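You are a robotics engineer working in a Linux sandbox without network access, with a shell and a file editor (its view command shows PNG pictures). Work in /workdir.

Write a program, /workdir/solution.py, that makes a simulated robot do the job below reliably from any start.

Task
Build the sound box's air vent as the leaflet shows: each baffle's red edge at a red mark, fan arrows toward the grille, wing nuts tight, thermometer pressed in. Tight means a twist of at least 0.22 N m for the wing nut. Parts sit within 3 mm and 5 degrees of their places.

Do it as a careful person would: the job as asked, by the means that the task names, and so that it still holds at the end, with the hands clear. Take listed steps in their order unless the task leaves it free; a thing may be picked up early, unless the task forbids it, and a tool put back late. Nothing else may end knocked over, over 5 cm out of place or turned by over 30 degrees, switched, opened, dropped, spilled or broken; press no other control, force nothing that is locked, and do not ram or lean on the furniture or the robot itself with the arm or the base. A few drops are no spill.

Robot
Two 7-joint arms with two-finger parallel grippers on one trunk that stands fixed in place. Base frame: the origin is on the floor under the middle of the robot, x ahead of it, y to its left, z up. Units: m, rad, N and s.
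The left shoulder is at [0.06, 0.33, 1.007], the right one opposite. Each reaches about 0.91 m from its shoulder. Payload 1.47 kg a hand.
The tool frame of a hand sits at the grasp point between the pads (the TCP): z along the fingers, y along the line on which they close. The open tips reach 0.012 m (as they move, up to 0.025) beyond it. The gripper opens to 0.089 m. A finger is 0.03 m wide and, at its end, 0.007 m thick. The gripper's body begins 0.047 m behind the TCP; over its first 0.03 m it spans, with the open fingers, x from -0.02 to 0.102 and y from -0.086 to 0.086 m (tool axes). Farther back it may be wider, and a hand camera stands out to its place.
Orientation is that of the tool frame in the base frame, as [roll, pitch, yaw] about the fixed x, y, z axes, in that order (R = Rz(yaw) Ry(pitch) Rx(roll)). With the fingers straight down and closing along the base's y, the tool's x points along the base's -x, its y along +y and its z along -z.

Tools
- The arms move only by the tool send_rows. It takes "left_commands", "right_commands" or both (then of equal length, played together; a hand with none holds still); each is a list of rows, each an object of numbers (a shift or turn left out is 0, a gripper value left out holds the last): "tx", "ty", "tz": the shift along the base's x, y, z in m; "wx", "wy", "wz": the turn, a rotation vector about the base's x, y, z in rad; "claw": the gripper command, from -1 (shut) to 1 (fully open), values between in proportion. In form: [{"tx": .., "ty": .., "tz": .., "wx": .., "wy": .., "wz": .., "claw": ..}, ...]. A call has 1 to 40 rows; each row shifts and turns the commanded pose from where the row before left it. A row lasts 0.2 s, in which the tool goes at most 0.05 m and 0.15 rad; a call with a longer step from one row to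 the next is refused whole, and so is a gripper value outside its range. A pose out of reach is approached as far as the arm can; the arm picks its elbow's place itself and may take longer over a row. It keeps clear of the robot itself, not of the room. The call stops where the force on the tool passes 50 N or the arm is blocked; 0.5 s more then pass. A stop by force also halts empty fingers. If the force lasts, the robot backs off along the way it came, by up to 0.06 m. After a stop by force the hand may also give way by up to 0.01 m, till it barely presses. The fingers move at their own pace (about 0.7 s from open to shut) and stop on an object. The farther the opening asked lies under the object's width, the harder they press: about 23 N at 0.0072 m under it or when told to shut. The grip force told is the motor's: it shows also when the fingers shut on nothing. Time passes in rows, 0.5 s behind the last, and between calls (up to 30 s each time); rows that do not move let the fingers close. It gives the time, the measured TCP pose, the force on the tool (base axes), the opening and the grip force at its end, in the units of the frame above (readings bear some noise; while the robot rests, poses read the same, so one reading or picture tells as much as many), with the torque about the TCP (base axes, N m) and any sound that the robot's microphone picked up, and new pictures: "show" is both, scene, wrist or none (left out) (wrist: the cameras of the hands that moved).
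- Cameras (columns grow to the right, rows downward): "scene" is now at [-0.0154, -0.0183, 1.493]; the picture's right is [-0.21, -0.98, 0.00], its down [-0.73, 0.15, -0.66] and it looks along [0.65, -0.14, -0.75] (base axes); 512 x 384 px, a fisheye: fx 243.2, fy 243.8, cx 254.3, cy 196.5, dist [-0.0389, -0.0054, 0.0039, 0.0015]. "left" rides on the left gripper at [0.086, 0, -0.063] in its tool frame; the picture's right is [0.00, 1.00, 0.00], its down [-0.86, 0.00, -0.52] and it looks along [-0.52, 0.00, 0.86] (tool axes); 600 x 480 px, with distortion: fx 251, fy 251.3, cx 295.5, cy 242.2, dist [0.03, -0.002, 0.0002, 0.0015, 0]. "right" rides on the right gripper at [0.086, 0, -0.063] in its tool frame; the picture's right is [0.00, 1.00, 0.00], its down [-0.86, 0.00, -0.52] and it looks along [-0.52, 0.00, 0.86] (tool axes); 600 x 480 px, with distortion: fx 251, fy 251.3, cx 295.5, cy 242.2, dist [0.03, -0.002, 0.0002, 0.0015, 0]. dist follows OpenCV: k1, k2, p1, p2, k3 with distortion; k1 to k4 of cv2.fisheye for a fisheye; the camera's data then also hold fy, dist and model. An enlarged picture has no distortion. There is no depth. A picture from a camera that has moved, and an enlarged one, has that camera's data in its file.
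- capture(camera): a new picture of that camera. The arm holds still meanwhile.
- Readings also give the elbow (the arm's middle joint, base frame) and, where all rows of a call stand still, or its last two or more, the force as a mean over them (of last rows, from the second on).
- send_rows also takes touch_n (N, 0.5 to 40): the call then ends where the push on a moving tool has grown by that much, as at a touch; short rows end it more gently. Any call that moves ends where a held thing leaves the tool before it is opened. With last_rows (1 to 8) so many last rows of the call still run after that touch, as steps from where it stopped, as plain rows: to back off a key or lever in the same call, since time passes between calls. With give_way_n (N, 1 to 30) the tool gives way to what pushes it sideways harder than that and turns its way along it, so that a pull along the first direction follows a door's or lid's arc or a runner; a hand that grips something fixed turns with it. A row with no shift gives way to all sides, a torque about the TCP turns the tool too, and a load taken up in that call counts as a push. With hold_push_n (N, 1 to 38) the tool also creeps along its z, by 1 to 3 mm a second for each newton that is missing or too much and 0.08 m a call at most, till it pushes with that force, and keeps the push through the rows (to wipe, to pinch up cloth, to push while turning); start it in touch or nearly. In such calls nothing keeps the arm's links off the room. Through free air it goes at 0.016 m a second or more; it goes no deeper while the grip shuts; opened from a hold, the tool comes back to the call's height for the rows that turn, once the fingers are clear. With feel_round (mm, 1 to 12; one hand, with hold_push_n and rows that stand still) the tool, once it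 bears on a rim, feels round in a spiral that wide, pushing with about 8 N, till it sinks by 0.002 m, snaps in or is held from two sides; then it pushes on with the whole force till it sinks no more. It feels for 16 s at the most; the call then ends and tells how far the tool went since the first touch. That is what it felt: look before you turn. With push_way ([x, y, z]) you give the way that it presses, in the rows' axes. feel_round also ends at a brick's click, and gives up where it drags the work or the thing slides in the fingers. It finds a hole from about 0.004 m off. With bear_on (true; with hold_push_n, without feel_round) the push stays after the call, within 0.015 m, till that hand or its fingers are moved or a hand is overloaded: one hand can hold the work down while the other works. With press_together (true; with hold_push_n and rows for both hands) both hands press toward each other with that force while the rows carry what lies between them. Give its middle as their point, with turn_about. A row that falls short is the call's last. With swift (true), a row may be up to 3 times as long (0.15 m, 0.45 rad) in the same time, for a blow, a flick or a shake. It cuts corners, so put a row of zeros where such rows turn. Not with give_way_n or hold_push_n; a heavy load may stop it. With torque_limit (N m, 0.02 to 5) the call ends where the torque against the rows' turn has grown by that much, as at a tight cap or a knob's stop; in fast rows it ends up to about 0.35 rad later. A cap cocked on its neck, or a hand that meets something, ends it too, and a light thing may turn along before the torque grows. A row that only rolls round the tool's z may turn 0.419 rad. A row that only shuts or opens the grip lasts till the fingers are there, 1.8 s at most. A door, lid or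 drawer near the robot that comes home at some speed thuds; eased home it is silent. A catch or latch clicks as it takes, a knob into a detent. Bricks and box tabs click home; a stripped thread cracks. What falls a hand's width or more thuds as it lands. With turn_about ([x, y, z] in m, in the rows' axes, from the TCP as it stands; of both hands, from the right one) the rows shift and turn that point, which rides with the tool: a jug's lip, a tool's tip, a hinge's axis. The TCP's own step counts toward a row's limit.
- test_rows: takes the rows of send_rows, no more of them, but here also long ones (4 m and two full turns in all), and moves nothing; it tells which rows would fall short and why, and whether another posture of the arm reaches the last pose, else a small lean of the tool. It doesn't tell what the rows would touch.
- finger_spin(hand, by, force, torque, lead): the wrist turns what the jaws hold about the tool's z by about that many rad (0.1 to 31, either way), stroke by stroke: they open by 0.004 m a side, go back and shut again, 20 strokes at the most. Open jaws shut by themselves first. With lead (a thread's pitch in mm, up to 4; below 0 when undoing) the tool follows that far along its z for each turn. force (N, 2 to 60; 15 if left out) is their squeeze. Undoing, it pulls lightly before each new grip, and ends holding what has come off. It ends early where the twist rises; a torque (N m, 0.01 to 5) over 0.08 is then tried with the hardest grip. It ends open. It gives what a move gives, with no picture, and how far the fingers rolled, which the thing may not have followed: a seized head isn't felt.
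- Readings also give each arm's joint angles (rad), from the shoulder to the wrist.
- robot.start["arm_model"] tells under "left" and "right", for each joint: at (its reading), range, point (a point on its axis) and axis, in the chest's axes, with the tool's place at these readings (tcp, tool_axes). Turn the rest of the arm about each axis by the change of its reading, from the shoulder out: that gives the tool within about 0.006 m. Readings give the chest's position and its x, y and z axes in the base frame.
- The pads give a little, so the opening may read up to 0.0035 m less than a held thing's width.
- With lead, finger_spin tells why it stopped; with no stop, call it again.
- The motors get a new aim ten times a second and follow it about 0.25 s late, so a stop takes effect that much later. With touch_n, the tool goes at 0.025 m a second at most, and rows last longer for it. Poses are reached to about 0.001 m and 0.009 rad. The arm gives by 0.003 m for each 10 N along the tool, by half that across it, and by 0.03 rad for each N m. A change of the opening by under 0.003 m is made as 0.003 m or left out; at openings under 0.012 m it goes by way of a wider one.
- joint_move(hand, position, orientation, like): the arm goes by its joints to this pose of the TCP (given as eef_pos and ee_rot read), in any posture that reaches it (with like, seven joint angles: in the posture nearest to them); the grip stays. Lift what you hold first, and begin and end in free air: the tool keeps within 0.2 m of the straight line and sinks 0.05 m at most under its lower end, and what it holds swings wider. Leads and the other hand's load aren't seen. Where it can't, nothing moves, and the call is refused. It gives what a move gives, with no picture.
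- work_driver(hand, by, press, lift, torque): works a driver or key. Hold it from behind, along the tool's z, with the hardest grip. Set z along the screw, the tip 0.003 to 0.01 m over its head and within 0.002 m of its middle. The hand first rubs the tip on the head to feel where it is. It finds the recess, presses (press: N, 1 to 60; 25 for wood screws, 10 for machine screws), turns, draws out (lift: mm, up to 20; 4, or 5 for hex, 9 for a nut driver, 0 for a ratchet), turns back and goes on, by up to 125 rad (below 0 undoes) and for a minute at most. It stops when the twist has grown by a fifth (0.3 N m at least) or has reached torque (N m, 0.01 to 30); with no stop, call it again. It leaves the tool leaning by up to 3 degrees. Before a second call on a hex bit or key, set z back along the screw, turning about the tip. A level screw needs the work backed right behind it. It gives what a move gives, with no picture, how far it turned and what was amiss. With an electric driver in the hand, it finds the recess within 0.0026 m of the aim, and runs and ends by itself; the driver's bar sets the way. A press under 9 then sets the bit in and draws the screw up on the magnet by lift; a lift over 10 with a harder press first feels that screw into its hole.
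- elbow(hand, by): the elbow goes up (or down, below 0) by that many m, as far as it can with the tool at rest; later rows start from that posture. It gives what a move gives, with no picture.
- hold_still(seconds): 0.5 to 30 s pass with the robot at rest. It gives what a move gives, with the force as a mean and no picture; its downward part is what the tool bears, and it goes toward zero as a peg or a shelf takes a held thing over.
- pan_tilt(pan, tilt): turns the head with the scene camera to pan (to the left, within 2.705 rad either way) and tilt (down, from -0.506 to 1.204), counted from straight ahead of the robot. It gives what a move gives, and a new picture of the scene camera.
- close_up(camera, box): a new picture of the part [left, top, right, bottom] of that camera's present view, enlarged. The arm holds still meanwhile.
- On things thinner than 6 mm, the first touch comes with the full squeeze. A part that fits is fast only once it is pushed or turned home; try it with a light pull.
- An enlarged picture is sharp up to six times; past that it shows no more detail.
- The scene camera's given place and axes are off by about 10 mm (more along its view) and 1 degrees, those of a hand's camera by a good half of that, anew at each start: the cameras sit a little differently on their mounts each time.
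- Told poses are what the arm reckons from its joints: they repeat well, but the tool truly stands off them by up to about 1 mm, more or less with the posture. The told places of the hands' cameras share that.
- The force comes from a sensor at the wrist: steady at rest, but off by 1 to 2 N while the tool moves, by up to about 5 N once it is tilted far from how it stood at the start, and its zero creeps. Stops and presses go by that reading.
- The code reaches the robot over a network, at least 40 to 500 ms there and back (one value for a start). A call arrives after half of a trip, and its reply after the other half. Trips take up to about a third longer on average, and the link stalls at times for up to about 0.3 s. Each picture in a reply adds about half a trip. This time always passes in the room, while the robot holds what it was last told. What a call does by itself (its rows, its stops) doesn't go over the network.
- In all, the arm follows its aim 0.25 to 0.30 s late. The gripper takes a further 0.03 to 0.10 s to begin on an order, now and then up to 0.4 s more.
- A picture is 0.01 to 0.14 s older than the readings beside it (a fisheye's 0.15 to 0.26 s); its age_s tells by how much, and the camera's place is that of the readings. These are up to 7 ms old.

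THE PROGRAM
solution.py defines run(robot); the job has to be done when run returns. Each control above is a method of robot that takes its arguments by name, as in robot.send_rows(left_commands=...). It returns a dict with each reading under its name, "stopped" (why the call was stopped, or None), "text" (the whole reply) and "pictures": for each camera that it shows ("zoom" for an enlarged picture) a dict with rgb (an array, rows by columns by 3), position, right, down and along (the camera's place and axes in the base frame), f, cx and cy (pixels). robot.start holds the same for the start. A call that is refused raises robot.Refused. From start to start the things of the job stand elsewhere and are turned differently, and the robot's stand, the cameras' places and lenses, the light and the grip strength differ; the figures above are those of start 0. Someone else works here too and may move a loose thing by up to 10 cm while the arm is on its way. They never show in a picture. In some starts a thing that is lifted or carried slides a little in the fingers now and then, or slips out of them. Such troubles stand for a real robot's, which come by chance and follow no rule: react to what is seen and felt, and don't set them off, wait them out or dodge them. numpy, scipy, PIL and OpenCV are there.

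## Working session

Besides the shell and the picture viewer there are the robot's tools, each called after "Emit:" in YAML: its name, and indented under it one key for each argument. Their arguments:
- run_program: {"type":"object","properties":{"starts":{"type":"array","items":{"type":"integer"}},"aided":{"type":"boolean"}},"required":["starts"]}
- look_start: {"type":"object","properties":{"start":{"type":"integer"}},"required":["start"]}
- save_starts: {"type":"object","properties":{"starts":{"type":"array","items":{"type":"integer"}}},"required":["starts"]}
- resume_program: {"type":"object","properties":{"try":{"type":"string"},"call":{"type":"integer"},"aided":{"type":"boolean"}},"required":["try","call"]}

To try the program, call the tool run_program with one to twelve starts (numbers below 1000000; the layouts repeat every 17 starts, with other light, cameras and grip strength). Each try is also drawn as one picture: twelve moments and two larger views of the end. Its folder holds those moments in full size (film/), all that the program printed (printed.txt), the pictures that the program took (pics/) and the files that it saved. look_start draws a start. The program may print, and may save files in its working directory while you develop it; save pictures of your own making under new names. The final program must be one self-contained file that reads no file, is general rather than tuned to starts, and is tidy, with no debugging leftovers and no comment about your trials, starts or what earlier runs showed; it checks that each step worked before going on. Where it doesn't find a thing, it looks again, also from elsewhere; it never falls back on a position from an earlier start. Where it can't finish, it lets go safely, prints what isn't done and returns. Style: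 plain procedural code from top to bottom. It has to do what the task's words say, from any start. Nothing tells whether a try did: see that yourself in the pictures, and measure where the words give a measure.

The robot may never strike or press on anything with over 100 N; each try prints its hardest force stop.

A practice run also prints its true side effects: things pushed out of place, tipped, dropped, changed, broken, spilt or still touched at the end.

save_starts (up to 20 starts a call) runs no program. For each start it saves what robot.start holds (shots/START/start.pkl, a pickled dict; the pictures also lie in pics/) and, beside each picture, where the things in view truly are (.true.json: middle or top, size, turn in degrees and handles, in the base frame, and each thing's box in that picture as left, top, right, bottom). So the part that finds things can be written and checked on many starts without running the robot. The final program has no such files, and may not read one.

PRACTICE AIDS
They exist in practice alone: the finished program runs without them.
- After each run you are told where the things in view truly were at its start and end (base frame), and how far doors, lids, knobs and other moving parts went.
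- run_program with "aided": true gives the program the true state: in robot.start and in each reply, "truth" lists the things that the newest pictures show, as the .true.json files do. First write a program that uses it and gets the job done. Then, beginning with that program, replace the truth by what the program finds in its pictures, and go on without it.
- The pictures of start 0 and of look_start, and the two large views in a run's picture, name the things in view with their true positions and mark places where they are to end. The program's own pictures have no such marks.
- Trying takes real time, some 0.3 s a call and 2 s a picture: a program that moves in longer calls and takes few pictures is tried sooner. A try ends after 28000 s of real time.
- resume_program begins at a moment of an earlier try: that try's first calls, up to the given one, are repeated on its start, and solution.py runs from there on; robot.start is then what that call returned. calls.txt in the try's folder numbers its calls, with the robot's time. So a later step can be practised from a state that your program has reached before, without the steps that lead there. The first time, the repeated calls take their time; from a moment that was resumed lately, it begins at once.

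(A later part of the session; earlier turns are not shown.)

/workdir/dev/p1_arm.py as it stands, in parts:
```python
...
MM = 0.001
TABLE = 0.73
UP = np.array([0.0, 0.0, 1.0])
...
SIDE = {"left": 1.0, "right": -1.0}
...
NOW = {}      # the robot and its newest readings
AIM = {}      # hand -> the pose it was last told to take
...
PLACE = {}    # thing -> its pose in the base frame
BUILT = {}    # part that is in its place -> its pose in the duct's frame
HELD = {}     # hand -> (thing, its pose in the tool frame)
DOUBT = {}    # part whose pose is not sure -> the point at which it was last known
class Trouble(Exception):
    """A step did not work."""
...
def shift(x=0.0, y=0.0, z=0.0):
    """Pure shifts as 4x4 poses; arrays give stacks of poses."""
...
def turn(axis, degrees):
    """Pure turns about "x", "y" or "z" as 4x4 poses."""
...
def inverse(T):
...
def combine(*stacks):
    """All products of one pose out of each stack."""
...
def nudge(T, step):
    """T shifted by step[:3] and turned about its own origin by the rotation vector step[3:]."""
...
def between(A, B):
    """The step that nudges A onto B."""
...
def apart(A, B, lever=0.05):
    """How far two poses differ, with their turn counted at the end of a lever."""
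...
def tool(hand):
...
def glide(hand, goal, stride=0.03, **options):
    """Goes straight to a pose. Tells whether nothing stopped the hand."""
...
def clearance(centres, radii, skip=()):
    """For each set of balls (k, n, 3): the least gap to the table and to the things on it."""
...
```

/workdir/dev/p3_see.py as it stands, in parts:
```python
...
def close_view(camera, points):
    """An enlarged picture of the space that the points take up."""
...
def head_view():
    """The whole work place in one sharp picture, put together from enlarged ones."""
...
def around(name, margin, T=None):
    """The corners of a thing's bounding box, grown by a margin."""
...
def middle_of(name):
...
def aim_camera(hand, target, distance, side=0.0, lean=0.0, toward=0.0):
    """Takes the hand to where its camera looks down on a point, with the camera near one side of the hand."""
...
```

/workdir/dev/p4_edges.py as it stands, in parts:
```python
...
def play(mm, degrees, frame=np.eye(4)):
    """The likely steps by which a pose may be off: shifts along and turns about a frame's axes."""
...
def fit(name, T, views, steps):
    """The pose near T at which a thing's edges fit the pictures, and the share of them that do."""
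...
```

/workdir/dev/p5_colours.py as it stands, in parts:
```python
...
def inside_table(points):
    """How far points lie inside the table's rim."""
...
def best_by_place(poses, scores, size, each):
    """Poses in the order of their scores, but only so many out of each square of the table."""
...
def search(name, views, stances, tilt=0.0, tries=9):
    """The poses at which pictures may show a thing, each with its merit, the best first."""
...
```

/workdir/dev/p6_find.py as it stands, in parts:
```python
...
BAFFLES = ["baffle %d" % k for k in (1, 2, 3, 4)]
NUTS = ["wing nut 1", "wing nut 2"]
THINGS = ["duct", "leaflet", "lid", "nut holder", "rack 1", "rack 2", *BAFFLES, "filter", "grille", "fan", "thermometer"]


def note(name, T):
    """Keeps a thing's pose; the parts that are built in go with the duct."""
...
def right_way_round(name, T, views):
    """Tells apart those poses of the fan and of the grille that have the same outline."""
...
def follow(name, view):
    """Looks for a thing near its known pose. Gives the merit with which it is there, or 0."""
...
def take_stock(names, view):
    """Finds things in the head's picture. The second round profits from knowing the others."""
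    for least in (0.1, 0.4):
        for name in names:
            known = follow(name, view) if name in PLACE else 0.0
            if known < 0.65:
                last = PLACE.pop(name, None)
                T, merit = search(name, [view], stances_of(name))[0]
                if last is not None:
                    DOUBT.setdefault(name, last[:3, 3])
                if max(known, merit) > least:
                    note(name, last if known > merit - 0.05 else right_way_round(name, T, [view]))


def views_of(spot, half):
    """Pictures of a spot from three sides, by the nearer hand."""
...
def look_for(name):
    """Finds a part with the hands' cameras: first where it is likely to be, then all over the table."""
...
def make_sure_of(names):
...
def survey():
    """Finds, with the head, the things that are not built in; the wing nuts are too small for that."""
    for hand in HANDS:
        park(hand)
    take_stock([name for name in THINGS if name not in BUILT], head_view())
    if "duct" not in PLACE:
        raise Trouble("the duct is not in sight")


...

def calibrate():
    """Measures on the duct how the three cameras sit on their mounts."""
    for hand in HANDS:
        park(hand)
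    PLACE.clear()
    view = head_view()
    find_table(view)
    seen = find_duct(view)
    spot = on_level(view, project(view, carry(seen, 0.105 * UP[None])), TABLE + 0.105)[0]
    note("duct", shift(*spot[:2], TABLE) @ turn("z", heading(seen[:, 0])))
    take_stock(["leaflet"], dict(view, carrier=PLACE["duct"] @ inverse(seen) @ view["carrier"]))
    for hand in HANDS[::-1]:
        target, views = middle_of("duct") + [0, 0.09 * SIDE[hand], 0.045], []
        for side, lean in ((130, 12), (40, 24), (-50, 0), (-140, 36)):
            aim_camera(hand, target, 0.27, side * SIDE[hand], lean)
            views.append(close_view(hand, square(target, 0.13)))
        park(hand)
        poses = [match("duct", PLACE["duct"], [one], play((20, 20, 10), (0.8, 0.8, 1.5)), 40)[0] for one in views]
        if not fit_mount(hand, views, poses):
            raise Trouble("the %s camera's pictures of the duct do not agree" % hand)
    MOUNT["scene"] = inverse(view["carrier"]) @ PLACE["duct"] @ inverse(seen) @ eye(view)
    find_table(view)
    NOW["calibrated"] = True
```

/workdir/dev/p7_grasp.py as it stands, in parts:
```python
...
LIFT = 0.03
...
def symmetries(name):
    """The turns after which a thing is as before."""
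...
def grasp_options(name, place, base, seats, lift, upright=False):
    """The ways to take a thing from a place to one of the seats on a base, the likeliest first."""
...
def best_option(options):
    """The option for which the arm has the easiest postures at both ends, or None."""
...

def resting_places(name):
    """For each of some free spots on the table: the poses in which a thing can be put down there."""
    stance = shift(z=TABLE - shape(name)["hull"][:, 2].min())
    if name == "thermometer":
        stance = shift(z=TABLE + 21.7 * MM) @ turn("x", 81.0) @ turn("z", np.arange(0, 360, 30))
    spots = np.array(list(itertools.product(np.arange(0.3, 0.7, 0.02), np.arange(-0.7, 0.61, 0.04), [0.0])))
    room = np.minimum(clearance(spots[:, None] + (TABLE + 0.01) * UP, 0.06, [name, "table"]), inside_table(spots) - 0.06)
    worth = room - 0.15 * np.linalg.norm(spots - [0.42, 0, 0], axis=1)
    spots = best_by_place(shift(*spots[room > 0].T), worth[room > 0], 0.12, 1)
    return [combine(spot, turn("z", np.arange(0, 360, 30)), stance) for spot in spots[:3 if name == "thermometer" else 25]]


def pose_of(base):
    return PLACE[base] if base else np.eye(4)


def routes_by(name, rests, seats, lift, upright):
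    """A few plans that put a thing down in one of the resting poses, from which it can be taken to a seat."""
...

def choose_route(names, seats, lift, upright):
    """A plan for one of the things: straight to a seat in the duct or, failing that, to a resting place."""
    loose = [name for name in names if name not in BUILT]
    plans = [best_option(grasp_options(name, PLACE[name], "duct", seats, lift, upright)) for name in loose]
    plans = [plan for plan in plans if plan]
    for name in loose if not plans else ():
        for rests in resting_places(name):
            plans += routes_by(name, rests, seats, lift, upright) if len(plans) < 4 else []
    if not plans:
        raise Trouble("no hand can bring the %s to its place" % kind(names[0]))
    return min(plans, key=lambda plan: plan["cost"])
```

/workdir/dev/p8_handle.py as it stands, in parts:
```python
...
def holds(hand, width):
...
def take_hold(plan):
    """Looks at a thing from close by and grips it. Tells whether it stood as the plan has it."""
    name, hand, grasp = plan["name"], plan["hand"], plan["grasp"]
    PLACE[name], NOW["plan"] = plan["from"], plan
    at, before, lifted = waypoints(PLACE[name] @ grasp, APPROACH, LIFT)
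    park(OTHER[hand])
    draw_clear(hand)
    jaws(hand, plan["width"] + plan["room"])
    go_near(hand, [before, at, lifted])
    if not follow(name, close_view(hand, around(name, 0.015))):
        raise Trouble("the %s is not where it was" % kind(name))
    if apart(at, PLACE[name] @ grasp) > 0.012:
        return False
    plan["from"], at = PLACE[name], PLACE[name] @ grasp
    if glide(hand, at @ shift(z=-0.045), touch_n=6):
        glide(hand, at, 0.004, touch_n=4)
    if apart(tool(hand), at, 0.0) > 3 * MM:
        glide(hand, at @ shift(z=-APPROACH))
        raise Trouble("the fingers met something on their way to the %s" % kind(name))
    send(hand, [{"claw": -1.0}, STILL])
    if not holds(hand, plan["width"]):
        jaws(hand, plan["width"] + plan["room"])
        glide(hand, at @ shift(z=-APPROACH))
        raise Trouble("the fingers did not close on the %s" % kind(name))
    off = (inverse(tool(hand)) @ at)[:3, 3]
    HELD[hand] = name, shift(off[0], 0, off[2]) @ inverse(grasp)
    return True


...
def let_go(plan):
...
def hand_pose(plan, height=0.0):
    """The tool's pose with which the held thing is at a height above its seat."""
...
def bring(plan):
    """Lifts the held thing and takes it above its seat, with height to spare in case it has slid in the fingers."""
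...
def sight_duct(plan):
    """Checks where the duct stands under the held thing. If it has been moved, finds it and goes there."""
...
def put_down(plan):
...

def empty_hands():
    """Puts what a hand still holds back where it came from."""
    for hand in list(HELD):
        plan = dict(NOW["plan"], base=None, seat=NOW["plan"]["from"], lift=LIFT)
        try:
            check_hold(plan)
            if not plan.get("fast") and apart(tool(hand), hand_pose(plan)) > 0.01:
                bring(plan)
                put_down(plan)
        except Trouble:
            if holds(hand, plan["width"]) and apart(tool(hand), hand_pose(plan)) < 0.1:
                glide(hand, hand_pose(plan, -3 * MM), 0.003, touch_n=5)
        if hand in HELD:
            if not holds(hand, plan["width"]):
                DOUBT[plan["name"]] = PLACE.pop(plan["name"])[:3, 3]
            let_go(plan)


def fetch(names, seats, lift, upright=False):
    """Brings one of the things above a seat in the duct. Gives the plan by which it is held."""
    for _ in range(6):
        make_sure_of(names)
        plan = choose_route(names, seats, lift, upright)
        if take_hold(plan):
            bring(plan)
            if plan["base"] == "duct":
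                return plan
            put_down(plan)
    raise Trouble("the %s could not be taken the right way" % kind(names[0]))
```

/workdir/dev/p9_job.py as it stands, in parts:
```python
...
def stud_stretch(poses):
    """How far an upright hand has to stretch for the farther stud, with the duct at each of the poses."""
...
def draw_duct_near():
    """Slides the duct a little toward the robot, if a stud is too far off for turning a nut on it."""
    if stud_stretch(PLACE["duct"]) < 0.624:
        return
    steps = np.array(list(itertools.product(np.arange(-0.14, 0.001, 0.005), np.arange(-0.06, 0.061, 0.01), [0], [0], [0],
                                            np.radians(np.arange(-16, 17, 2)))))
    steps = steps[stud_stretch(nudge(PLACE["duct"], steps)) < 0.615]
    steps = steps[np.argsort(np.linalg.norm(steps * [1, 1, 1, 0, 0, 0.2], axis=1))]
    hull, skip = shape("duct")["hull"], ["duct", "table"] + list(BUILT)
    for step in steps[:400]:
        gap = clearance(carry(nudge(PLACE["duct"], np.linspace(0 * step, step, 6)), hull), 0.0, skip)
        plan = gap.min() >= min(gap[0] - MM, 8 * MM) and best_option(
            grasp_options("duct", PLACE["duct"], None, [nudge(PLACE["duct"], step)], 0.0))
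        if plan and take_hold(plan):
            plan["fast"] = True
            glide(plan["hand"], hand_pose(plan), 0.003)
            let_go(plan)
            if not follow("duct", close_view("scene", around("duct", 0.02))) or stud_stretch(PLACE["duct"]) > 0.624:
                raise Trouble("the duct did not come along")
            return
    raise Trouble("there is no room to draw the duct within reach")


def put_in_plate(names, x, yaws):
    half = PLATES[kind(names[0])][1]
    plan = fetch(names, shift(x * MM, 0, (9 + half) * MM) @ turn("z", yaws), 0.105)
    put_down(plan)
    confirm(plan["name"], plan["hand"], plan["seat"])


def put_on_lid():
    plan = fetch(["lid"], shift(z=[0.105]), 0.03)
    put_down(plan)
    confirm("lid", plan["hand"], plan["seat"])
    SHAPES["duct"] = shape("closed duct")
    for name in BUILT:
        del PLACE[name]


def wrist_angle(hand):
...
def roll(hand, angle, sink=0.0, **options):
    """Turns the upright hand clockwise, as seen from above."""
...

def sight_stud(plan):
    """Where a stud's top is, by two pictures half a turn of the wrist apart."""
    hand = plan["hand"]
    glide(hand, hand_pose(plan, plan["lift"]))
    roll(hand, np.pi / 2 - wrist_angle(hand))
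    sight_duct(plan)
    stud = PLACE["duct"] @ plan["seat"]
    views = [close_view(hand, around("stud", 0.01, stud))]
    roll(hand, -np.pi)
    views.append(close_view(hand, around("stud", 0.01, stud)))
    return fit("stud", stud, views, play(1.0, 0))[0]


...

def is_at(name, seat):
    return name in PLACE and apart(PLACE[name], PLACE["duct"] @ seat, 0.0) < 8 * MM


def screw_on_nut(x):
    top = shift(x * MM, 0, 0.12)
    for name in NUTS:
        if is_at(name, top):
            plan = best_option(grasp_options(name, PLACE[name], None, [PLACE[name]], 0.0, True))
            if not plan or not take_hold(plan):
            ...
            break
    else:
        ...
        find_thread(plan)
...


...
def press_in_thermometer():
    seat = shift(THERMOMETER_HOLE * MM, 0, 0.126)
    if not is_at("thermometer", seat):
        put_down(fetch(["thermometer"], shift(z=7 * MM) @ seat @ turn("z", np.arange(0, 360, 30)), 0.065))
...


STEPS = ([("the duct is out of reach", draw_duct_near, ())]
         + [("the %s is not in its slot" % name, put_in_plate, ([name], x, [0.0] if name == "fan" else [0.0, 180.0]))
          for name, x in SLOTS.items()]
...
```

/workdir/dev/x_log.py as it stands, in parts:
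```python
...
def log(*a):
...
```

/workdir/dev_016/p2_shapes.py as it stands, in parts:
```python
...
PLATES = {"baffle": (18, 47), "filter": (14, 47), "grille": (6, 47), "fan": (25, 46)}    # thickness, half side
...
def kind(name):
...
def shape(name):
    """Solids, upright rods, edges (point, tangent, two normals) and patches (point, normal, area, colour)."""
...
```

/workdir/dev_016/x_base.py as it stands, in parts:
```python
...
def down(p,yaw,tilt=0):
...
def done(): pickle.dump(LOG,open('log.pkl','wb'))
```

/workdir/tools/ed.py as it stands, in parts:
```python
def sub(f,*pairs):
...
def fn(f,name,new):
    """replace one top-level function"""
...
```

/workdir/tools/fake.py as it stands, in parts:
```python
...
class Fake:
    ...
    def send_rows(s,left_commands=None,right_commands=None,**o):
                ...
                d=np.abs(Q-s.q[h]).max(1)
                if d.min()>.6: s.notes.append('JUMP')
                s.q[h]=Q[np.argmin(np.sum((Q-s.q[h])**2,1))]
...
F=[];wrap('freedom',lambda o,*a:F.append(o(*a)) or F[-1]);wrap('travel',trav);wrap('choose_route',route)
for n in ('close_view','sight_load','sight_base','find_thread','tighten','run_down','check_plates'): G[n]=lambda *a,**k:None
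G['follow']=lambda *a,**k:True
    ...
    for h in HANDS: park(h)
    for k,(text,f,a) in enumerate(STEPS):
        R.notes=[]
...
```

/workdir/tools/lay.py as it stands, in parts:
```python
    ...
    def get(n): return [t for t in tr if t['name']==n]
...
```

```bash
cd /workdir; cat > /tmp/e.py <<'E'
import sys;sys.path.insert(0,'tools')
from ed import *
fn('p8_handle.py','empty_hands','''
def empty_hands():
    """Puts what a hand still holds back where it came from or, failing that, straight down."""
    for hand, (name, _) in list(HELD.items()):
        plan = dict(NOW["plan"], base=None, seat=NOW["plan"]["from"], lift=LIFT)
        if holds(hand, plan["width"]) and not plan.get("fast") and apart(tool(hand), hand_pose(plan)) > 0.01:
            try:
                bring(plan)
                put_down(plan)
                continue
            except Trouble:
                if holds(hand, plan["width"]):
                    glide(hand, shift(z=TABLE - AIM[hand][2, 3]) @ AIM[hand], 0.005, touch_n=5)
        if not holds(hand, plan["width"]):
            DOUBT[name] = PLACE.pop(name)[:3, 3]
        let_go(plan)
''')
sub('p8_handle.py','''        make_sure_of(names)
''','')
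sub('p6_find.py','''                if last is not None:
                    DOUBT.setdefault(name, last[:3, 3])
                if max(known, merit) > least:
                    note(name, last if known > merit - 0.05 else right_way_round(name, T, [view]))
''','''                if max(known, merit) > least:
                    note(name, last if known > merit - 0.05 else right_way_round(name, T, [view]))
                elif last is not None:
                    DOUBT.setdefault(name, last[:3, 3])
''',
'''"fan", "thermometer"]
''','''"fan", "thermometer"]
PARTS = ["lid", *BAFFLES, "filter", "grille", "fan", "thermometer", *NUTS]
''',
'''    take_stock([name for name in THINGS if name not in BUILT], head_view())
''','''    known = list(BUILT) + [name for name, _ in HELD.values()]
    take_stock([name for name in THINGS if name not in known], head_view())
''',
'the things that are not built in; the wing','the things that stand loose; the wing',
'def calibrate():','def calibrate(attempt):',
'aim_camera(hand, target, 0.27, side * SIDE[hand], lean)','aim_camera(hand, target, 0.27 + 0.01 * attempt, side * SIDE[hand] + 15 * attempt, lean)')
fn('p6_find.py','make_sure_of','')
fn('p9_job.py','confirm','''
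def is_at(name, seat, within, lever=0.0):
    return name in PLACE and min(apart(T, PLACE["duct"] @ seat, lever) for T in PLACE[name] @ symmetries(name)) < within


def confirm(name, hand, seat):
    """Checks that a part that was let go sits in its seat, and counts it as built in."""
    PLACE[name] = PLACE["duct"] @ seat
    if not follow(name, close_view(hand, around(name, 0.015))) or not is_at(name, seat, 4.5 * MM, 0.01):
        raise Trouble("the %s does not sit in its place" % kind(name))
    BUILT[name] = seat
''')
fn('p9_job.py','put_in_plate','''
def put_in(names, seats, lift):
    for name, seat in itertools.product(names, seats):
        if is_at(name, seat, 3 * MM, 0.01):
            BUILT[name] = seat
            return
    plan = fetch(names, seats, lift)
    put_down(plan)
    confirm(plan["name"], plan["hand"], plan["seat"])


def put_in_plate(names, x, yaws):
    put_in(names, shift(x * MM, 0, (9 + PLATES[kind(names[0])][1]) * MM) @ turn("z", yaws), 0.105)
''')
sub('p9_job.py','''    plan = fetch(["lid"], shift(z=[0.105]), 0.03)
    put_down(plan)
    confirm("lid", plan["hand"], plan["seat"])
''','''    put_in(["lid"], shift(z=[0.105]), 0.03)
''','''def is_at(name, seat):
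    return name in PLACE and apart(PLACE[name], PLACE["duct"] @ seat, 0.0) < 8 * MM


''','','is_at(name, top)','is_at(name, top, 8 * MM)','is_at("thermometer", seat)','is_at("thermometer", seat, 8 * MM)',
'if stud_stretch(PLACE["duct"]) < 0.624:','if "lid" in BUILT or stud_stretch(PLACE["duct"]) < 0.624:',
'''STEPS = ([("the duct is out of reach", draw_duct_near, ())]
         + [("the %s is not''','''STEPS = ([("the %s is not''')
fn('p9_job.py','sight_stud','''
def sight_stud(plan):
    """Where a stud's top is, by two pictures half a turn of the wrist apart."""
    hand, views = plan["hand"], []
    sight_duct(plan)
    stud = PLACE["duct"] @ plan["seat"]
    glide(hand, hand_pose(plan, plan["lift"]))
    for angle in (np.pi / 2, -np.pi / 2):
        roll(hand, angle - wrist_angle(hand))
        views.append(close_view(hand, around("stud", 0.01, stud)))
    return fit("stud", stud, views, play((1.5, 1.5, 1.0), 0))[0]
''')
fn('p9_job.py','persist','''
def start_afresh(attempt):
    """Frees the hands and looks at everything anew."""
    empty_hands()
    name = NOW.pop("plan", {}).get("name")
    if name in PLACE:
        DOUBT.setdefault(name, middle_of(name))
    if not NOW.get("calibrated"):
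        calibrate(attempt)
    survey()


def persist(step, arguments, tries=6):
    """Does a step, and after trouble tries it again. Tells whether it is done."""
    for attempt in range(tries):
        try:
            if attempt or not PLACE:
                start_afresh(attempt)
            for name in PARTS:
                if name not in BUILT and (name in DOUBT or name not in PLACE):
                    look_for(name)
            draw_duct_near()
            step(*arguments)
            return True
        except (Trouble, NOW["robot"].Refused) as trouble:
            print("Trouble:", trouble)
    return False
''')
E
python3 /tmp/e.py; tools/mk.sh dev/x_log.py
sed -i "s/'sight_base'/'sight_duct'/; s/for k,(text,f,a) in enumerate(STEPS):/for k,(text,f,a) in enumerate([('',draw_duct_near,())]+STEPS,-1):/" tools/fake.py
export OMP_NUM_THREADS=1; (python3 tools/fake.py 0 1 2 3 4 5 6 7 8 > /tmp/f1 2>&1 &  python3 tools/fake.py 9 10 11 12 13 14 15 16 > /tmp/f2 2>&1; wait); cat /tmp/f1 /tmp/f2 | cut -c1-420
```

```text
0 0:r15/15(0.7) | 1:r15/15(0.4) | 2:r15/15(0.9) | 3:r5/5(0.7) | 4:l30/30(2.2) | 5:l35/35(2.7) | 6:l20/20(0.9) | 7:r10/10(0.4) | 8:r20/20(0.8) r0/0(0.3) | 9:r20/20(1.1) l0/0(0.6) | 10:r33/40(1.5) 7s
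1 0:r0/0(0.7) | 1:r5/5(0.4) JUMP | 2:r5/5(0.8) | 3:r0/0(0.3) | 4:r5/5(0.5) | 5:r20/20(0.6) | 6:l0/0(0.3) | 7:r0/0(0.2) | 8:r0/0(0.2) | 9:r0/0(0.6) | 10:r23/50(1.5) 8s
2 0:r0/0(0.7) | 1:r15/15(1.3) | 2:r20/20(1.8) JUMP | 3:l25/25(0.9) | 4:l15/15(0.8) | 5:l15/15(0.5) | 6:l5/5(0.5) | 7:r5/5(0.2) | 8:r0/0(0.2) | 9:r0/0(0.7) l0/0(0.5) | 10:r19/70(2.4) 7s
3 0:r0/0(0.7) | 1:r0/0(0.3) | 2:r5/5(0.8) | 3:r5/5(0.6) | 4:r10/10(0.9) | 5:r20/20(1.0) | 6:l15/15(0.5) JUMP | 7:r5/5(0.3) JUMP | 8:r0/0(0.2) | 9:r0/0(0.2) | 10:r22/60(2.5) 8s
4 0:r0/0(0.7) | 1:r20/20(0.6) | 2:r30/30(1.3) | 3:l10/10(0.6) | 4:l5/5(0.4) | 5:l5/5(0.3) | 6:l0/0(0.3) | 7:l0/0(0.2) | 8:r0/0(0.2) | 9:r0/0(0.4) l0/0(0.2) | 10:r21/80(6.2) 8s
5 0:r15/15(0.7) | 1:r25/25(0.9) | 2:r30/30(1.4) | 3:l25/25(2.4) | 4:l15/15(1.0) | 5:l20/20(0.8) | 6:l10/10(0.3) | 7:l20/20(0.7) | 8:r0/0(0.8) | 9:r20/20(0.6) l0/0(0.2) | 10:r33/40(1.8) 7s
6 0:r5/5(0.7) | 1:r25/25(0.7) | 2:r30/30(1.4) JUMP | 3:l30/30(2.1) | 4:l20/20(1.1) | 5:l20/20(1.0) JUMP | 6:l10/10(0.4) JUMP | 7:l20/20(0.7) | 8:r0/0(0.7) | 9:r10/10(0.5) l0/0(0.2) | 10:r43/30(2.1) 8s
7 0:r0/0(0.7) | 1:r0/0(1.2) | 2:r10/10(0.9) | 3:r10/10(0.5) | 4:r5/5(0.6) | 5:r15/15(0.4) | 6:l15/15(0.5) | 7:r0/0(0.2) | 8:r0/0(0.2) | 9:r0/0(0.8) l0/0(0.6) | 10:r9/10(0.3) 9s
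8 0:r0/0(0.7) | 1:r0/0(0.3) | 2:r5/5(0.8) JUMP | 3:r20/20(1.5) | 4:l20/20(0.9) | 5:l20/20(1.0) | 6:l10/10(0.4) | 7:r0/0(0.2) | 8:r0/0(0.2) | 9:r0/0(0.4) | 10:r34/9(2.8) l31/50(1.6) 16s
9 0:r15/15(0.7) | 1:r30/30(1.5) | 2:r40/40(2.3) | 3:l0/0(1.5) l25/25(1.3) | 4:l10/10(1.9) | 5:l20/20(0.7) | 6:l15/15(0.4) | 7:l20/20(1.0) | 8:r0/0(1.2) | 9:r10/10(0.7) l0/0(0.5) | 10:r12/80(5.8) 7s
10 0:r0/0(0.7) | 1:r0/0(0.3) | 2:r0/0(0.7) | 3:r10/10(0.7) | 4:l0/0(0.3) | 5:l10/10(0.4) | 6:l5/5(0.4) | 7:r0/0(0.2) | 8:r0/0(0.2) | 9:r0/0(0.3) | 10:r25/50(1.7) 7s
11 0:r0/0(0.7) | 1:r10/10(0.3) | 2:r10/10(0.8) | 3:r0/0(0.8) | 4:l15/15(0.9) | 5:l15/15(0.9) | 6:l5/5(0.3) | 7:r0/0(0.2) | 8:r0/0(0.2) | 9:r0/0(0.4) l0/0(0.2) | 10:r7/80(6.2) 7s
12 0:r0/0(0.7) | 1:r15/15(0.5) | 2:r15/15(1.1) JUMP | 3:l20/20(1.4) | 4:l15/15(0.7) | 5:l20/20(0.6) | 6:l5/5(0.3) | 7:r0/0(0.2) | 8:r0/0(0.2) | 9:r0/0(0.4) l0/0(0.2) | 10:r17/9(2.5) l31/50(1.7) 12s
13 0:r0/0(0.7) | 1:r5/5(0.3) | 2:r5/5(0.8) | 3:r10/10(1.2) | 4:l20/20(1.3) | 5:r20/20(0.9) | 6:l20/20(0.6) | 7:r0/0(0.2) | 8:r0/0(0.2) | 9:r0/0(0.8) | 10:r19/70(2.6) 7s
14 0:r25/25(1.2) | 1:r0/0(0.3) | 2:r0/0(0.7) | 3:l5/5(0.3) | 4:l10/10(0.4) | 5:l15/15(0.8) | 6:l20/20(1.0) | 7:r5/5(0.2) | 8:r0/0(0.5) l0/0(0.4) | 9:r0/0(0.2) | 10:r50/49(5.4) r21/60(1.8) 13s
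15 0:r0/0(0.7) | 1:r0/0(0.3) | 2:r5/5(0.8) | 3:r5/5(0.5) | 4:r5/5(0.9) | 5:l20/20(1.0) JUMP | 6:l5/5(0.3) JUMP | 7:r0/0(0.3) | 8:r0/0(0.2) | 9:r0/0(0.4) | 10:r34/40(1.7) 10s
16 0:r0/0(0.8) | 1:r0/0(0.3) | 2:r0/0(0.8) | 3:r0/0(0.3) | 4:l20/20(0.8) | 5:r0/0(0.8) | 6:l5/5(0.4) | 7:r5/5(0.3) JUMP | 8:r0/0(0.2) | 9:r0/0(0.3) | 10:r33/40(1.5) 9s
```

```bash
cd /workdir; cat > /tmp/e.py <<'E'
import sys;sys.path.insert(0,'tools')
from ed import *
fn('p7_grasp.py','resting_places','''
def resting_places(name):
    """Spot by spot, the poses in which a thing can be put down: turned round in its rack, or on the table."""
    for rack in ("rack 1", "rack 2"):
        if kind(name) in PLATES and rack in PLACE:
            if np.all(np.abs((inverse(PLACE[rack]) @ PLACE[name])[:3, 3] - [0, 0, 0.051]) < [0.1, 0.01, 0.003]):
                yield [PLACE[name] @ turn("z", 180.0)]
    stance = shift(z=TABLE - shape(name)["hull"][:, 2].min())
    if name == "thermometer":
        stance = shift(z=TABLE + 21.7 * MM) @ turn("x", 81.0) @ turn("z", np.arange(0, 360, 30))
    spots = np.array(list(itertools.product(np.arange(0.3, 0.7, 0.02), np.arange(-0.72, 0.61, 0.04), [0.0])))
    room = np.minimum(clearance(spots[:, None] + (TABLE + 0.01) * UP, 0.06, [name, "table"]), inside_table(spots) - 0.06)
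    worth = room - 0.15 * np.linalg.norm(spots - [0.42, 0, 0], axis=1)
    for spot in best_by_place(shift(*spots[room > -0.02].T), worth[room > -0.02], 0.12, 1)[:25 if kind(name) in PLATES else 4]:
        yield combine(spot, turn("z", np.arange(0, 360, 30)), stance)
''')
fn('p7_grasp.py','choose_route','''
def choose_route(names, seats, lift, upright):
    """A plan for one of the things: straight to a seat in the duct or, where that is awkward, to a resting place."""
    loose = [name for name in names if name not in BUILT]
    plans = list(filter(None, [best_option(grasp_options(name, PLACE[name], "duct", seats, lift, upright)) for name in loose]))
    for name in loose if all(plan["cost"] > 4 for plan in plans) else ():
        for rests in resting_places(name):
            found = routes_by(name, rests, seats, lift, upright)
            plans += found
            if found and (len(plans) > 3 or len(rests) == 1):
                break
    if not plans:
        raise Trouble("no hand can bring the %s to its place" % kind(names[0]))
    return min(plans, key=lambda plan: plan["cost"])
''')
sub('p8_handle.py','''    plan["from"], at = PLACE[name], PLACE[name] @ grasp
''','''    if not plan["base"]:
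        plan["seat"] = nudge(plan["seat"], between(plan["from"], PLACE[name]) * [1, 1, 0, 0, 0, 1])
    plan["from"], at = PLACE[name], PLACE[name] @ grasp
''')
E
python3 /tmp/e.py; tools/mk.sh dev/x_log.py
sed -i "s/s.notes.append('JUMP')/s.notes.append('JUMP%.1f-%s'%(d.min(),sys._getframe(4).f_code.co_name))/" tools/fake.py
export OMP_NUM_THREADS=1; (python3 tools/fake.py 1 3 4 6 > /tmp/f1 2>&1 &  python3 tools/fake.py 9 11 14 15 > /tmp/f2 2>&1; wait); cat /tmp/f1 /tmp/f2 | cut -c1-420
```

```text
1 0:r0/0(0.7) | 1:r5/5(0.4) JUMP2.2-bring | 2:r5/5(0.8) | 3:r0/0(0.3) | 4:r5/5(0.5) | 5:r20/20(0.6) | 6:l0/0(0.3) | 7:r0/0(0.2) | 8:r0/0(0.2) | 9:r0/0(0.6) | 10:r23/50(1.5) 10s
3 0:r0/0(0.7) | 1:r0/0(0.3) | 2:r5/5(0.8) | 3:r5/5(0.6) | 4:r10/10(0.9) | 5:r20/20(1.0) | 6:l15/15(0.5) JUMP0.6-take_hold | 7:r5/5(0.3) JUMP0.6-take_hold JUMP0.7-draw_clear | 8:r0/0(0.2) | 9:r0/0(0.2) | 10:r22/60(2.5) 8s
4 0:r0/0(0.7) | 1:r20/20(0.6) | 2:r30/30(1.3) | 3:l10/10(0.6) | 4:l5/5(0.4) | 5:l5/5(0.3) | 6:l0/0(0.3) | 7:l0/0(0.2) | 8:r0/0(0.2) | 9:r0/0(0.4) l0/0(0.2) | 10:r20/13(2.3) l21/60(1.8) 15s
6 0:r5/5(0.7) | 1:r25/25(0.7) | 2:r30/30(1.4) JUMP0.7-draw_clear | 3:l30/30(2.1) | 4:l20/20(1.1) | 5:l20/20(1.0) JUMP0.7-bring | 6:l10/10(0.4) JUMP1.2-draw_clear | 7:l20/20(0.7) | 8:r0/0(0.7) | 9:r10/10(0.5) l0/0(0.2) | 10:r43/30(2.1) 9s
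9 0:r15/15(0.7) | 1:r30/30(1.5) | 2:r40/40(2.3) | 3:l0/0(1.5) l25/25(1.3) | 4:l10/10(1.8) | 5:l20/20(0.7) | 6:l15/15(0.4) | 7:l20/20(1.0) | 8:r0/0(1.2) | 9:r10/10(0.7) l0/0(0.5) | 10:r17/9(2.0) l21/60(1.8) 18s
11 0:r0/0(0.7) | 1:r10/10(0.3) | 2:r10/10(0.8) | 3:r0/0(0.8) | 4:l15/15(0.9) | 5:l15/15(0.9) | 6:l5/5(0.3) | 7:r0/0(0.2) | 8:r0/0(0.2) | 9:r0/0(0.4) l0/0(0.2) | 10:r17/9(2.1) l21/60(1.8) 18s
14 0:r25/25(1.2) | 1:r0/0(0.3) | 2:r0/0(0.7) | 3:l5/5(0.3) | 4:l10/10(0.4) | 5:l15/15(0.8) | 6:l20/20(1.0) | 7:r5/5(0.2) | 8:r0/0(0.5) l0/0(0.4) | 9:r0/0(0.2) | 10:r50/49(5.4) r21/60(1.8) 15s
15 0:r0/0(0.7) | 1:r0/0(0.3) | 2:r5/5(0.8) | 3:r5/5(0.5) | 4:r5/5(0.9) | 5:l20/20(1.0) JUMP1.3-take_hold | 6:l5/5(0.3) JUMP0.7-take_hold | 7:r0/0(0.3) | 8:r0/0(0.2) | 9:r0/0(0.4) | 10:r34/40(1.7) 8s
```

Emit:
run_program:
  starts: [47,48,34,43,39,49]
  aided: true

```text
start 47: the program ran to its end; ended at 1210 s after 574 calls; force stops 0; side effects: none; picture: runs/018_start47/film.png
truly, at the start (base frame, m): plywood duct middle [0.634, -0.161, 0.79], turned -94.0 degrees; green grille middle [0.467, -0.491, 0.781], turned -86.0 degrees; fan middle [0.43, -0.614, 0.776], turned -94.0 degrees; baffle board middle [0.589, 0.283, 0.781], turned -70.0 degrees; baffle board middle [0.607, 0.236, 0.781], turned -70.0 degrees; baffle board middle [0.624, 0.189, 0.781], turned -70.0 degrees; baffle board middle [0.642, 0.142, 0.781], turned -70.0 degrees; dust filter middle [0.462, -0.431, 0.781], turned -86.0 degrees; duct lid middle [0.459, -0.149, 0.746], turned -87.0 degrees; wing nut middle [0.652, -0.466, 0.799], turned -1.0 degrees; dial thermometer middle [0.647, -0.587, 0.742], turned 117.0 degrees; baffle holder middle [0.615, 0.213, 0.741], turned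 -70.0 degrees
truly, at the end (base frame, m): plywood duct middle [0.635, -0.161, 0.79], turned -94.0 degrees; baffle board middle [0.639, -0.105, 0.786], turned -94.0 degrees; baffle board middle [0.636, -0.153, 0.786], turned 86.0 degrees; baffle board middle [0.632, -0.201, 0.786], turned -94.0 degrees; baffle board middle [0.629, -0.249, 0.786], turned 87.0 degrees; dust filter middle [0.625, -0.297, 0.786], turned -94.0 degrees; duct lid middle [0.635, -0.161, 0.851], turned -94.0 degrees; wing nut middle [0.623, -0.348, 0.853], turned -134.0 degrees; wing nut middle [0.647, 0.025, 0.853], turned -108.0 degrees; dial thermometer middle [0.64, -0.081, 0.823], turned 113.0 degrees; fan holder middle [0.467, -0.496, 0.741], turned -86.0 degrees
Trouble: the filter does not sit in its place
Trouble: the fan does not sit in its place
Trouble: the fan does not sit in its place
The air vent is built.

start 48: the program ran to its end; ended at 1209 s after 651 calls; force stops 0; side effects: none; picture: runs/018_start48/film.png
truly, at the start (base frame, m): plywood duct middle [0.642, -0.043, 0.79], turned 79.0 degrees; green grille middle [0.555, -0.377, 0.781], turned -88.0 degrees; fan middle [0.457, -0.508, 0.776], turned 70.0 degrees; baffle board middle [0.603, 0.367, 0.781], turned -91.0 degrees; baffle board middle [0.602, 0.317, 0.781], turned -91.0 degrees; baffle board middle [0.601, 0.267, 0.781], turned -91.0 degrees; baffle board middle [0.601, 0.217, 0.781], turned -91.0 degrees; dust filter middle [0.553, -0.317, 0.781], turned -88.0 degrees; duct lid middle [0.451, -0.03, 0.746], turned 97.0 degrees; wing nut middle [0.692, -0.35, 0.799], turned -6.0 degrees; dial thermometer middle [0.787, -0.519, 0.769], turned 32.0 degrees; baffle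 holder middle [0.602, 0.292, 0.741], turned -91.0 degrees; fan holder middle [0.555, -0.382, 0.741], turned -88.0 degrees; wing nut holder middle [0.686, -0.41, 0.762], turned -96.0 degrees
truly, at the end (base frame, m): plywood duct middle [0.643, -0.041, 0.79], turned 79.0 degrees; green grille middle [0.615, -0.188, 0.786], turned -101.0 degrees; fan middle [0.622, -0.146, 0.785], turned 79.0 degrees; baffle board middle [0.642, -0.048, 0.786], turned -102.0 degrees; baffle board middle [0.633, -0.096, 0.786], turned 79.0 degrees; baffle board middle [0.65, -0.001, 0.786], turned 79.0 degrees; baffle board middle [0.661, 0.046, 0.786], turned -102.0 degrees; duct lid middle [0.644, -0.041, 0.851], turned 79.0 degrees; wing nut middle [0.679, 0.143, 0.853], turned 40.0 degrees; wing nut middle [0.607, -0.224, 0.853], turned -134.0 degrees; dial thermometer middle [0.629, -0.119, 0.823], turned 31.0 degrees
Trouble: the fan does not sit in its place
Trouble: the fan does not sit in its place
The air vent is built.

start 34: the program ran to its end; ended at 899 s after 428 calls; force stops 0; side effects: none; picture: runs/018_start34/film.png
truly, at the start (base frame, m): plywood duct middle [0.694, -0.141, 0.79], turned -92.0 degrees; green grille middle [0.573, -0.469, 0.781], turned -91.0 degrees; fan middle [0.554, -0.638, 0.776], turned 155.0 degrees; baffle board middle [0.607, 0.282, 0.781], turned -119.0 degrees; baffle board middle [0.583, 0.238, 0.781], turned -119.0 degrees; baffle board middle [0.559, 0.195, 0.781], turned -119.0 degrees; baffle board middle [0.535, 0.151, 0.781], turned -119.0 degrees; dust filter middle [0.573, -0.409, 0.781], turned -91.0 degrees; duct lid middle [0.536, -0.136, 0.746], turned -94.0 degrees; wing nut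 middle [0.794, -0.401, 0.799], turned -11.0 degrees; wing nut middle [0.783, -0.455, 0.799], turned -11.0 degrees; dial thermometer middle [0.674, -0.64, 0.742], turned 171.0 degrees; baffle holder middle [0.571, 0.216, 0.741], turned -119.0 degrees; fan holder middle [0.573, -0.474, 0.741], turned -91.0 degrees; wing nut holder middle [0.782, -0.459, 0.762], turned -101.0 degrees
truly, at the end (base frame, m): plywood duct middle [0.684, -0.131, 0.79], turned -87.0 degrees; green grille middle [0.573, -0.469, 0.781], turned -91.0 degrees; fan middle [0.679, -0.023, 0.785], turned -86.0 degrees; baffle board middle [0.607, 0.282, 0.781], turned -119.0 degrees; baffle board middle [0.583, 0.238, 0.781], turned -119.0 degrees; baffle board middle [0.559, 0.195, 0.781], turned -119.0 degrees; baffle board middle [0.535, 0.151, 0.781], turned -119.0 degrees; dust filter middle [0.692, -0.266, 0.786], turned -87.0 degrees; duct lid middle [0.536, -0.136, 0.746], turned -94.0 degrees; wing nut middle [0.794, -0.401, 0.799], turned -11.0 degrees; wing nut middle [0.783, -0.455, 0.799], turned -11.0 degrees; dial thermometer middle [0.674, -0.64, 0.742], turned 171.0 degrees; fan holder middle [0.573, -0.474, 0.741], turned -91.0 degrees
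Trouble: the fan does not sit in its place
Trouble: the fan does not sit in its place
Trouble: the fan does not sit in its place
Trouble: the fan does not sit in its place
Trouble: the fan does not sit in its place
Trouble: the right arm found no way: it found no way there; nothing moved
Not done: the fan is not in its slot; the grille is not in its slot; a baffle is not in its slot; a baffle is not in its slot; a baffle is not in its slot; a baffle is not in its slot; the lid is not on; a wing nut is not tight; a wing nut is not tight; the thermometer is not pressed in

start 43: the program ran to its end; ended at 1147 s after 665 calls; force stops 0; side effects: none; picture: runs/018_start43/film.png
truly, at the start (base frame, m): plywood duct middle [0.717, 0.014, 0.79], turned -87.0 degrees; green grille middle [0.632, -0.322, 0.781], turned -89.0 degrees; fan middle [0.53, -0.383, 0.776], turned 156.0 degrees; baffle board middle [0.731, 0.422, 0.781], turned -98.0 degrees; baffle board middle [0.723, 0.373, 0.781], turned -98.0 degrees; baffle board middle [0.716, 0.323, 0.781], turned -98.0 degrees; baffle board middle [0.709, 0.274, 0.781], turned -98.0 degrees; dust filter middle [0.631, -0.262, 0.781], turned -89.0 degrees; duct lid middle [0.549, 0.011, 0.746], turned -88.0 degrees; wing nut middle [0.751, -0.247, 0.799], turned -2.0 degrees; dial thermometer middle [0.714, -0.499, 0.742], turned 81.0 degrees; baffle holder middle [0.72, 0.348, 0.741], turned -98.0 degrees
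truly, at the end (base frame, m): plywood duct middle [0.708, 0.013, 0.79], turned -89.0 degrees; baffle board middle [0.709, 0.068, 0.786], turned -89.0 degrees; baffle board middle [0.709, -0.075, 0.786], turned 91.0 degrees; baffle board middle [0.709, -0.028, 0.786], turned -90.0 degrees; baffle board middle [0.709, 0.02, 0.786], turned 91.0 degrees; dust filter middle [0.71, -0.123, 0.786], turned -89.0 degrees; duct lid middle [0.708, 0.013, 0.851], turned -90.0 degrees; wing nut middle [0.707, 0.2, 0.853], turned -135.0 degrees; wing nut middle [0.71, -0.174, 0.853], turned -113.0 degrees; dial thermometer middle [0.708, 0.093, 0.823], turned 69.0 degrees
Trouble: the wing nut slipped out of the fingers
Trouble: the wing nut slipped out of the fingers
The air vent is built.

start 39: the program ran to its end; ended at 1618 s after 800 calls; force stops 0; side effects: none; picture: runs/018_start39/film.png
truly, at the start (base frame, m): plywood duct middle [0.699, -0.002, 0.79], turned -79.0 degrees; green grille middle [0.574, -0.333, 0.781], turned -93.0 degrees; fan middle [0.641, -0.465, 0.776], turned -102.0 degrees; baffle board middle [0.664, 0.45, 0.781], turned -105.0 degrees; baffle board middle [0.651, 0.402, 0.781], turned -105.0 degrees; baffle board middle [0.638, 0.354, 0.781], turned -105.0 degrees; baffle board middle [0.624, 0.306, 0.781], turned -105.0 degrees; dust filter middle [0.578, -0.273, 0.781], turned -93.0 degrees; duct lid middle [0.493, -0.02, 0.746], turned -88.0 degrees; wing nut middle [0.716, -0.255, 0.799], turned -3.0 degrees; dial thermometer middle [0.886, -0.356, 0.742], turned -79.0 degrees; baffle holder middle [0.644, 0.378, 0.741], turned -105.0 degrees
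truly, at the end (base frame, m): plywood duct middle [0.685, 0.0, 0.79], turned -80.0 degrees; baffle board middle [0.699, -0.087, 0.786], turned 100.0 degrees; baffle board middle [0.676, 0.055, 0.786], turned -80.0 degrees; baffle board middle [0.692, -0.04, 0.786], turned -80.0 degrees; baffle board middle [0.683, 0.008, 0.786], turned 100.0 degrees; dust filter middle [0.707, -0.134, 0.786], turned -80.0 degrees; duct lid middle [0.685, 0.0, 0.851], turned -80.0 degrees; wing nut middle [0.653, 0.184, 0.853], turned -138.0 degrees; wing nut middle [0.716, -0.184, 0.853], turned -127.0 degrees; dial thermometer middle [0.888, -0.35, 0.742], turned -75.0 degrees
Trouble: the filter does not sit in its place
Trouble: the right arm found no way: it found no way there; nothing moved
Trouble: the right arm found no way: it found no way there; nothing moved
Trouble: the right arm found no way: it found no way there; nothing moved
Trouble: the right arm found no way: it found no way there; nothing moved
Trouble: the right arm found no way: it found no way there; nothing moved
Trouble: the right arm found no way: it found no way there; nothing moved
Not done: the thermometer is not pressed in

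start 49: the program ran to its end; ended at 1699 s after 767 calls; force stops 0; side effects: none; picture: runs/018_start49/film.png
truly, at the start (base frame, m): plywood duct middle [0.601, -0.109, 0.79], turned -79.0 degrees; green grille middle [0.45, -0.451, 0.781], turned -76.0 degrees; fan middle [0.466, -0.514, 0.78], turned 104.0 degrees; baffle board middle [0.511, 0.324, 0.781], turned -87.0 degrees; baffle board middle [0.514, 0.274, 0.781], turned -87.0 degrees; baffle board middle [0.516, 0.224, 0.781], turned -87.0 degrees; baffle board middle [0.519, 0.174, 0.781], turned -87.0 degrees; dust filter middle [0.435, -0.392, 0.781], turned -76.0 degrees; duct lid middle [0.393, -0.124, 0.746], turned -92.0 degrees; wing nut middle [0.59, -0.367, 0.799], turned 5.0 degrees; wing nut middle [0.594, -0.422, 0.799], turned 5.0 degrees; dial thermometer middle [0.829, -0.493, 0.742], turned -149.0 degrees; wing nut holder middle [0.595, -0.427, 0.762], turned -85.0 degrees; baffle holder middle [0.515, 0.249, 0.741], turned -87.0 degrees; fan holder middle [0.451, -0.455, 0.741], turned -76.0 degrees; leaflet middle [0.862, -0.159, 0.863], turned -94.0 degrees
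truly, at the end (base frame, m): plywood duct middle [0.601, -0.111, 0.79], turned -79.0 degrees; baffle board middle [0.591, -0.056, 0.786], turned -79.0 degrees; baffle board middle [0.609, -0.15, 0.786], turned -78.0 degrees; baffle board middle [0.599, -0.103, 0.786], turned 101.0 degrees; baffle board middle [0.619, -0.197, 0.786], turned 102.0 degrees; dust filter middle [0.628, -0.244, 0.786], turned -79.0 degrees; duct lid middle [0.601, -0.111, 0.851], turned -78.0 degrees; wing nut middle [0.638, -0.294, 0.853], turned -127.0 degrees; wing nut middle [0.564, 0.073, 0.853], turned -94.0 degrees; dial thermometer middle [0.585, -0.033, 0.823], turned -137.0 degrees; fan holder middle [0.451, -0.455, 0.741], turned -75.0 degrees
Trouble: the fan does not sit in its place
Trouble: the fan does not sit in its place
Trouble: the fan does not sit in its place
Trouble: the fan does not sit in its place
Trouble: the grille does not sit in its place
The air vent is built.
```

```bash
cd /workdir; cat > tools/stat.py <<'E'
import sys,re,glob,collections,numpy as np
D=collections.defaultdict(list)
for f in sum([glob.glob(f'runs/{a}/log.txt') for a in sys.argv[1:]],[]):
    after=False
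    for l in open(f):
        if 'LOWER' in l or "'torque_limit'" in l: after=True
        if 'PLAN' in l or 'STEP' in l or 'TROUBLE' in l: after=False
        m=re.search(r"fit (\w+) ([a-z ]+?)( \d)? \[\('(\w)'.*share ([\d.]+) d .*?\)(?: ERR\(([-\d.]+) ([-\d.]+) ([-\d.]+))?",l)
        if m:
            e=np.linalg.norm([float(x) for x in m.groups()[5:8]]) if m[6] else 0
            D['confirm' if after and m[1]=='follow' and m[2]!='duct' else m[1],m[2],'s' if m[4]=='s' else 'h'].append((float(m[5]),e))
for k,v in sorted(D.items()):
    v=np.array(v);p=lambda x:np.percentile(x,(0,10,50)).round(2)
    print(*k,len(v),'merit',p(v[:,0]),'err',np.percentile(v[:,1],(50,90,100)).round(1))
E
python3 tools/stat.py '018*'; grep -h "STEP 10" runs/018_*/log.txt
```

```text
anchor duct h 59 merit [0.38 0.51 0.91] err [ 3.   5.  10.6]
anchor duct s 64 merit [0.   0.92 0.97] err [1.  2.3 3. ]
calibrate duct h 48 merit [0.63 0.84 0.88] err [ 7.5 15.  16.3]
confirm baffle h 20 merit [0.78 0.81 0.89] err [1.2 2.1 3.3]
confirm fan h 17 merit [0.83 0.85 0.9 ] err [1.  1.5 1.9]
confirm filter h 6 merit [0.62 0.72 0.88] err [1.1 5.4 6.3]
confirm grille h 6 merit [0.82 0.84 0.9 ] err [1.5 3.  4. ]
confirm leaflet s 10 merit [0.66 0.66 0.66] err [0. 0. 0.]
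confirm lid h 5 merit [0.86 0.91 0.99] err [1.1 1.3 1.4]
confirm nut holder s 10 merit [0.96 0.96 0.96] err [0. 0. 0.]
confirm rack s 20 merit [0.91 0.91 0.94] err [0. 0. 0.]
confirm thermometer h 4 merit [0.71 0.72 0.76] err [0.8 1.4 1.6]
confirm thermometer s 10 merit [0.51 0.52 0.56] err [3.  4.9 4.9]
confirm wing nut h 10 merit [0.83 0.83 0.85] err [1.1 1.6 1.9]
find_duct duct s 35 merit [0.02 0.09 0.26] err [122.6 221.8 341.2]
follow baffle h 24 merit [0.58 0.78 0.86] err [1.7 3.1 4.3]
follow baffle s 152 merit [0.64 0.66 0.79] err [ 2.7 11.1 11.4]
follow duct h 67 merit [0.74 0.8  0.85] err [1.1 2.4 4.2]
follow duct s 61 merit [0.85 0.86 0.9 ] err [0.8 1.9 2.4]
follow fan h 26 merit [0.72 0.8  0.88] err [1.3 2.6 3.6]
follow fan s 36 merit [0.61 0.64 0.69] err [ 3.6  9.8 11. ]
follow filter h 6 merit [0.91 0.91 0.93] err [1.3 1.8 1.8]
follow filter s 10 merit [0.48 0.49 0.64] err [4.2 6.9 7.8]
follow grille h 6 merit [0.84 0.88 0.97] err [ 2.3  6.9 10.9]
follow grille s 38 merit [0.75 0.76 0.79] err [1.8 8.7 8.7]
follow leaflet s 54 merit [0.32 0.62 0.67] err [0. 0. 0.]
follow lid h 5 merit [0.93 0.95 1.  ] err [0.6 1.8 2.2]
follow lid s 38 merit [0.56 0.6  0.98] err [2.3 4.7 4.7]
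follow nut holder s 42 merit [0.78 0.8  0.88] err [0. 0. 0.]
follow rack s 84 merit [0.76 0.79 0.9 ] err [0. 0. 0.]
follow thermometer h 13 merit [0.42 0.46 0.59] err [1.3 4.2 5.3]
follow thermometer s 42 merit [0.45 0.46 0.58] err [2.1 9.6 9.7]
follow wing nut h 15 merit [0.89 0.9  0.92] err [1.1 2.1 3.6]
sight_load baffle h 38 merit [0.59 0.62 0.69] err [1.1 2.  2.3]
sight_load fan h 36 merit [0.45 0.5  0.56] err [1.  2.2 2.9]
sight_load filter h 12 merit [0.55 0.57 0.63] err [1.2 1.4 1.4]
sight_load grille h 11 merit [0.56 0.6  0.71] err [1.4 1.7 2.7]
sight_load lid h 5 merit [0.87 0.89 0.93] err [0.9 1.3 1.5]
sight_load thermometer h 26 merit [0.37 0.4  0.55] err [2.1 4.4 5.5]
sight_stud stud h 10 merit [0.69 0.77 0.98] err [0. 0. 0.]
[539 1105] STEP 10 press_in_thermometer () real 1309 cpu 210 MB 271
[588 1197] STEP 10 press_in_thermometer () real 1394 cpu 241 MB 271
[634 1290] STEP 10 press_in_thermometer () real 1472 cpu 268 MB 271
[681 1381] STEP 10 press_in_thermometer () real 1547 cpu 293 MB 271
[727 1467] STEP 10 press_in_thermometer () real 1622 cpu 320 MB 276
[773 1557] STEP 10 press_in_thermometer () real 1696 cpu 346 MB 277
[589 1010] STEP 10 press_in_thermometer () real 1225 cpu 179 MB 269
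[530 1126] STEP 10 press_in_thermometer () real 1375 cpu 297 MB 280
[579 1081] STEP 10 press_in_thermometer () real 1364 cpu 295 MB 274
[726 1614] STEP 10 press_in_thermometer () real 1785 cpu 401 MB 273
```

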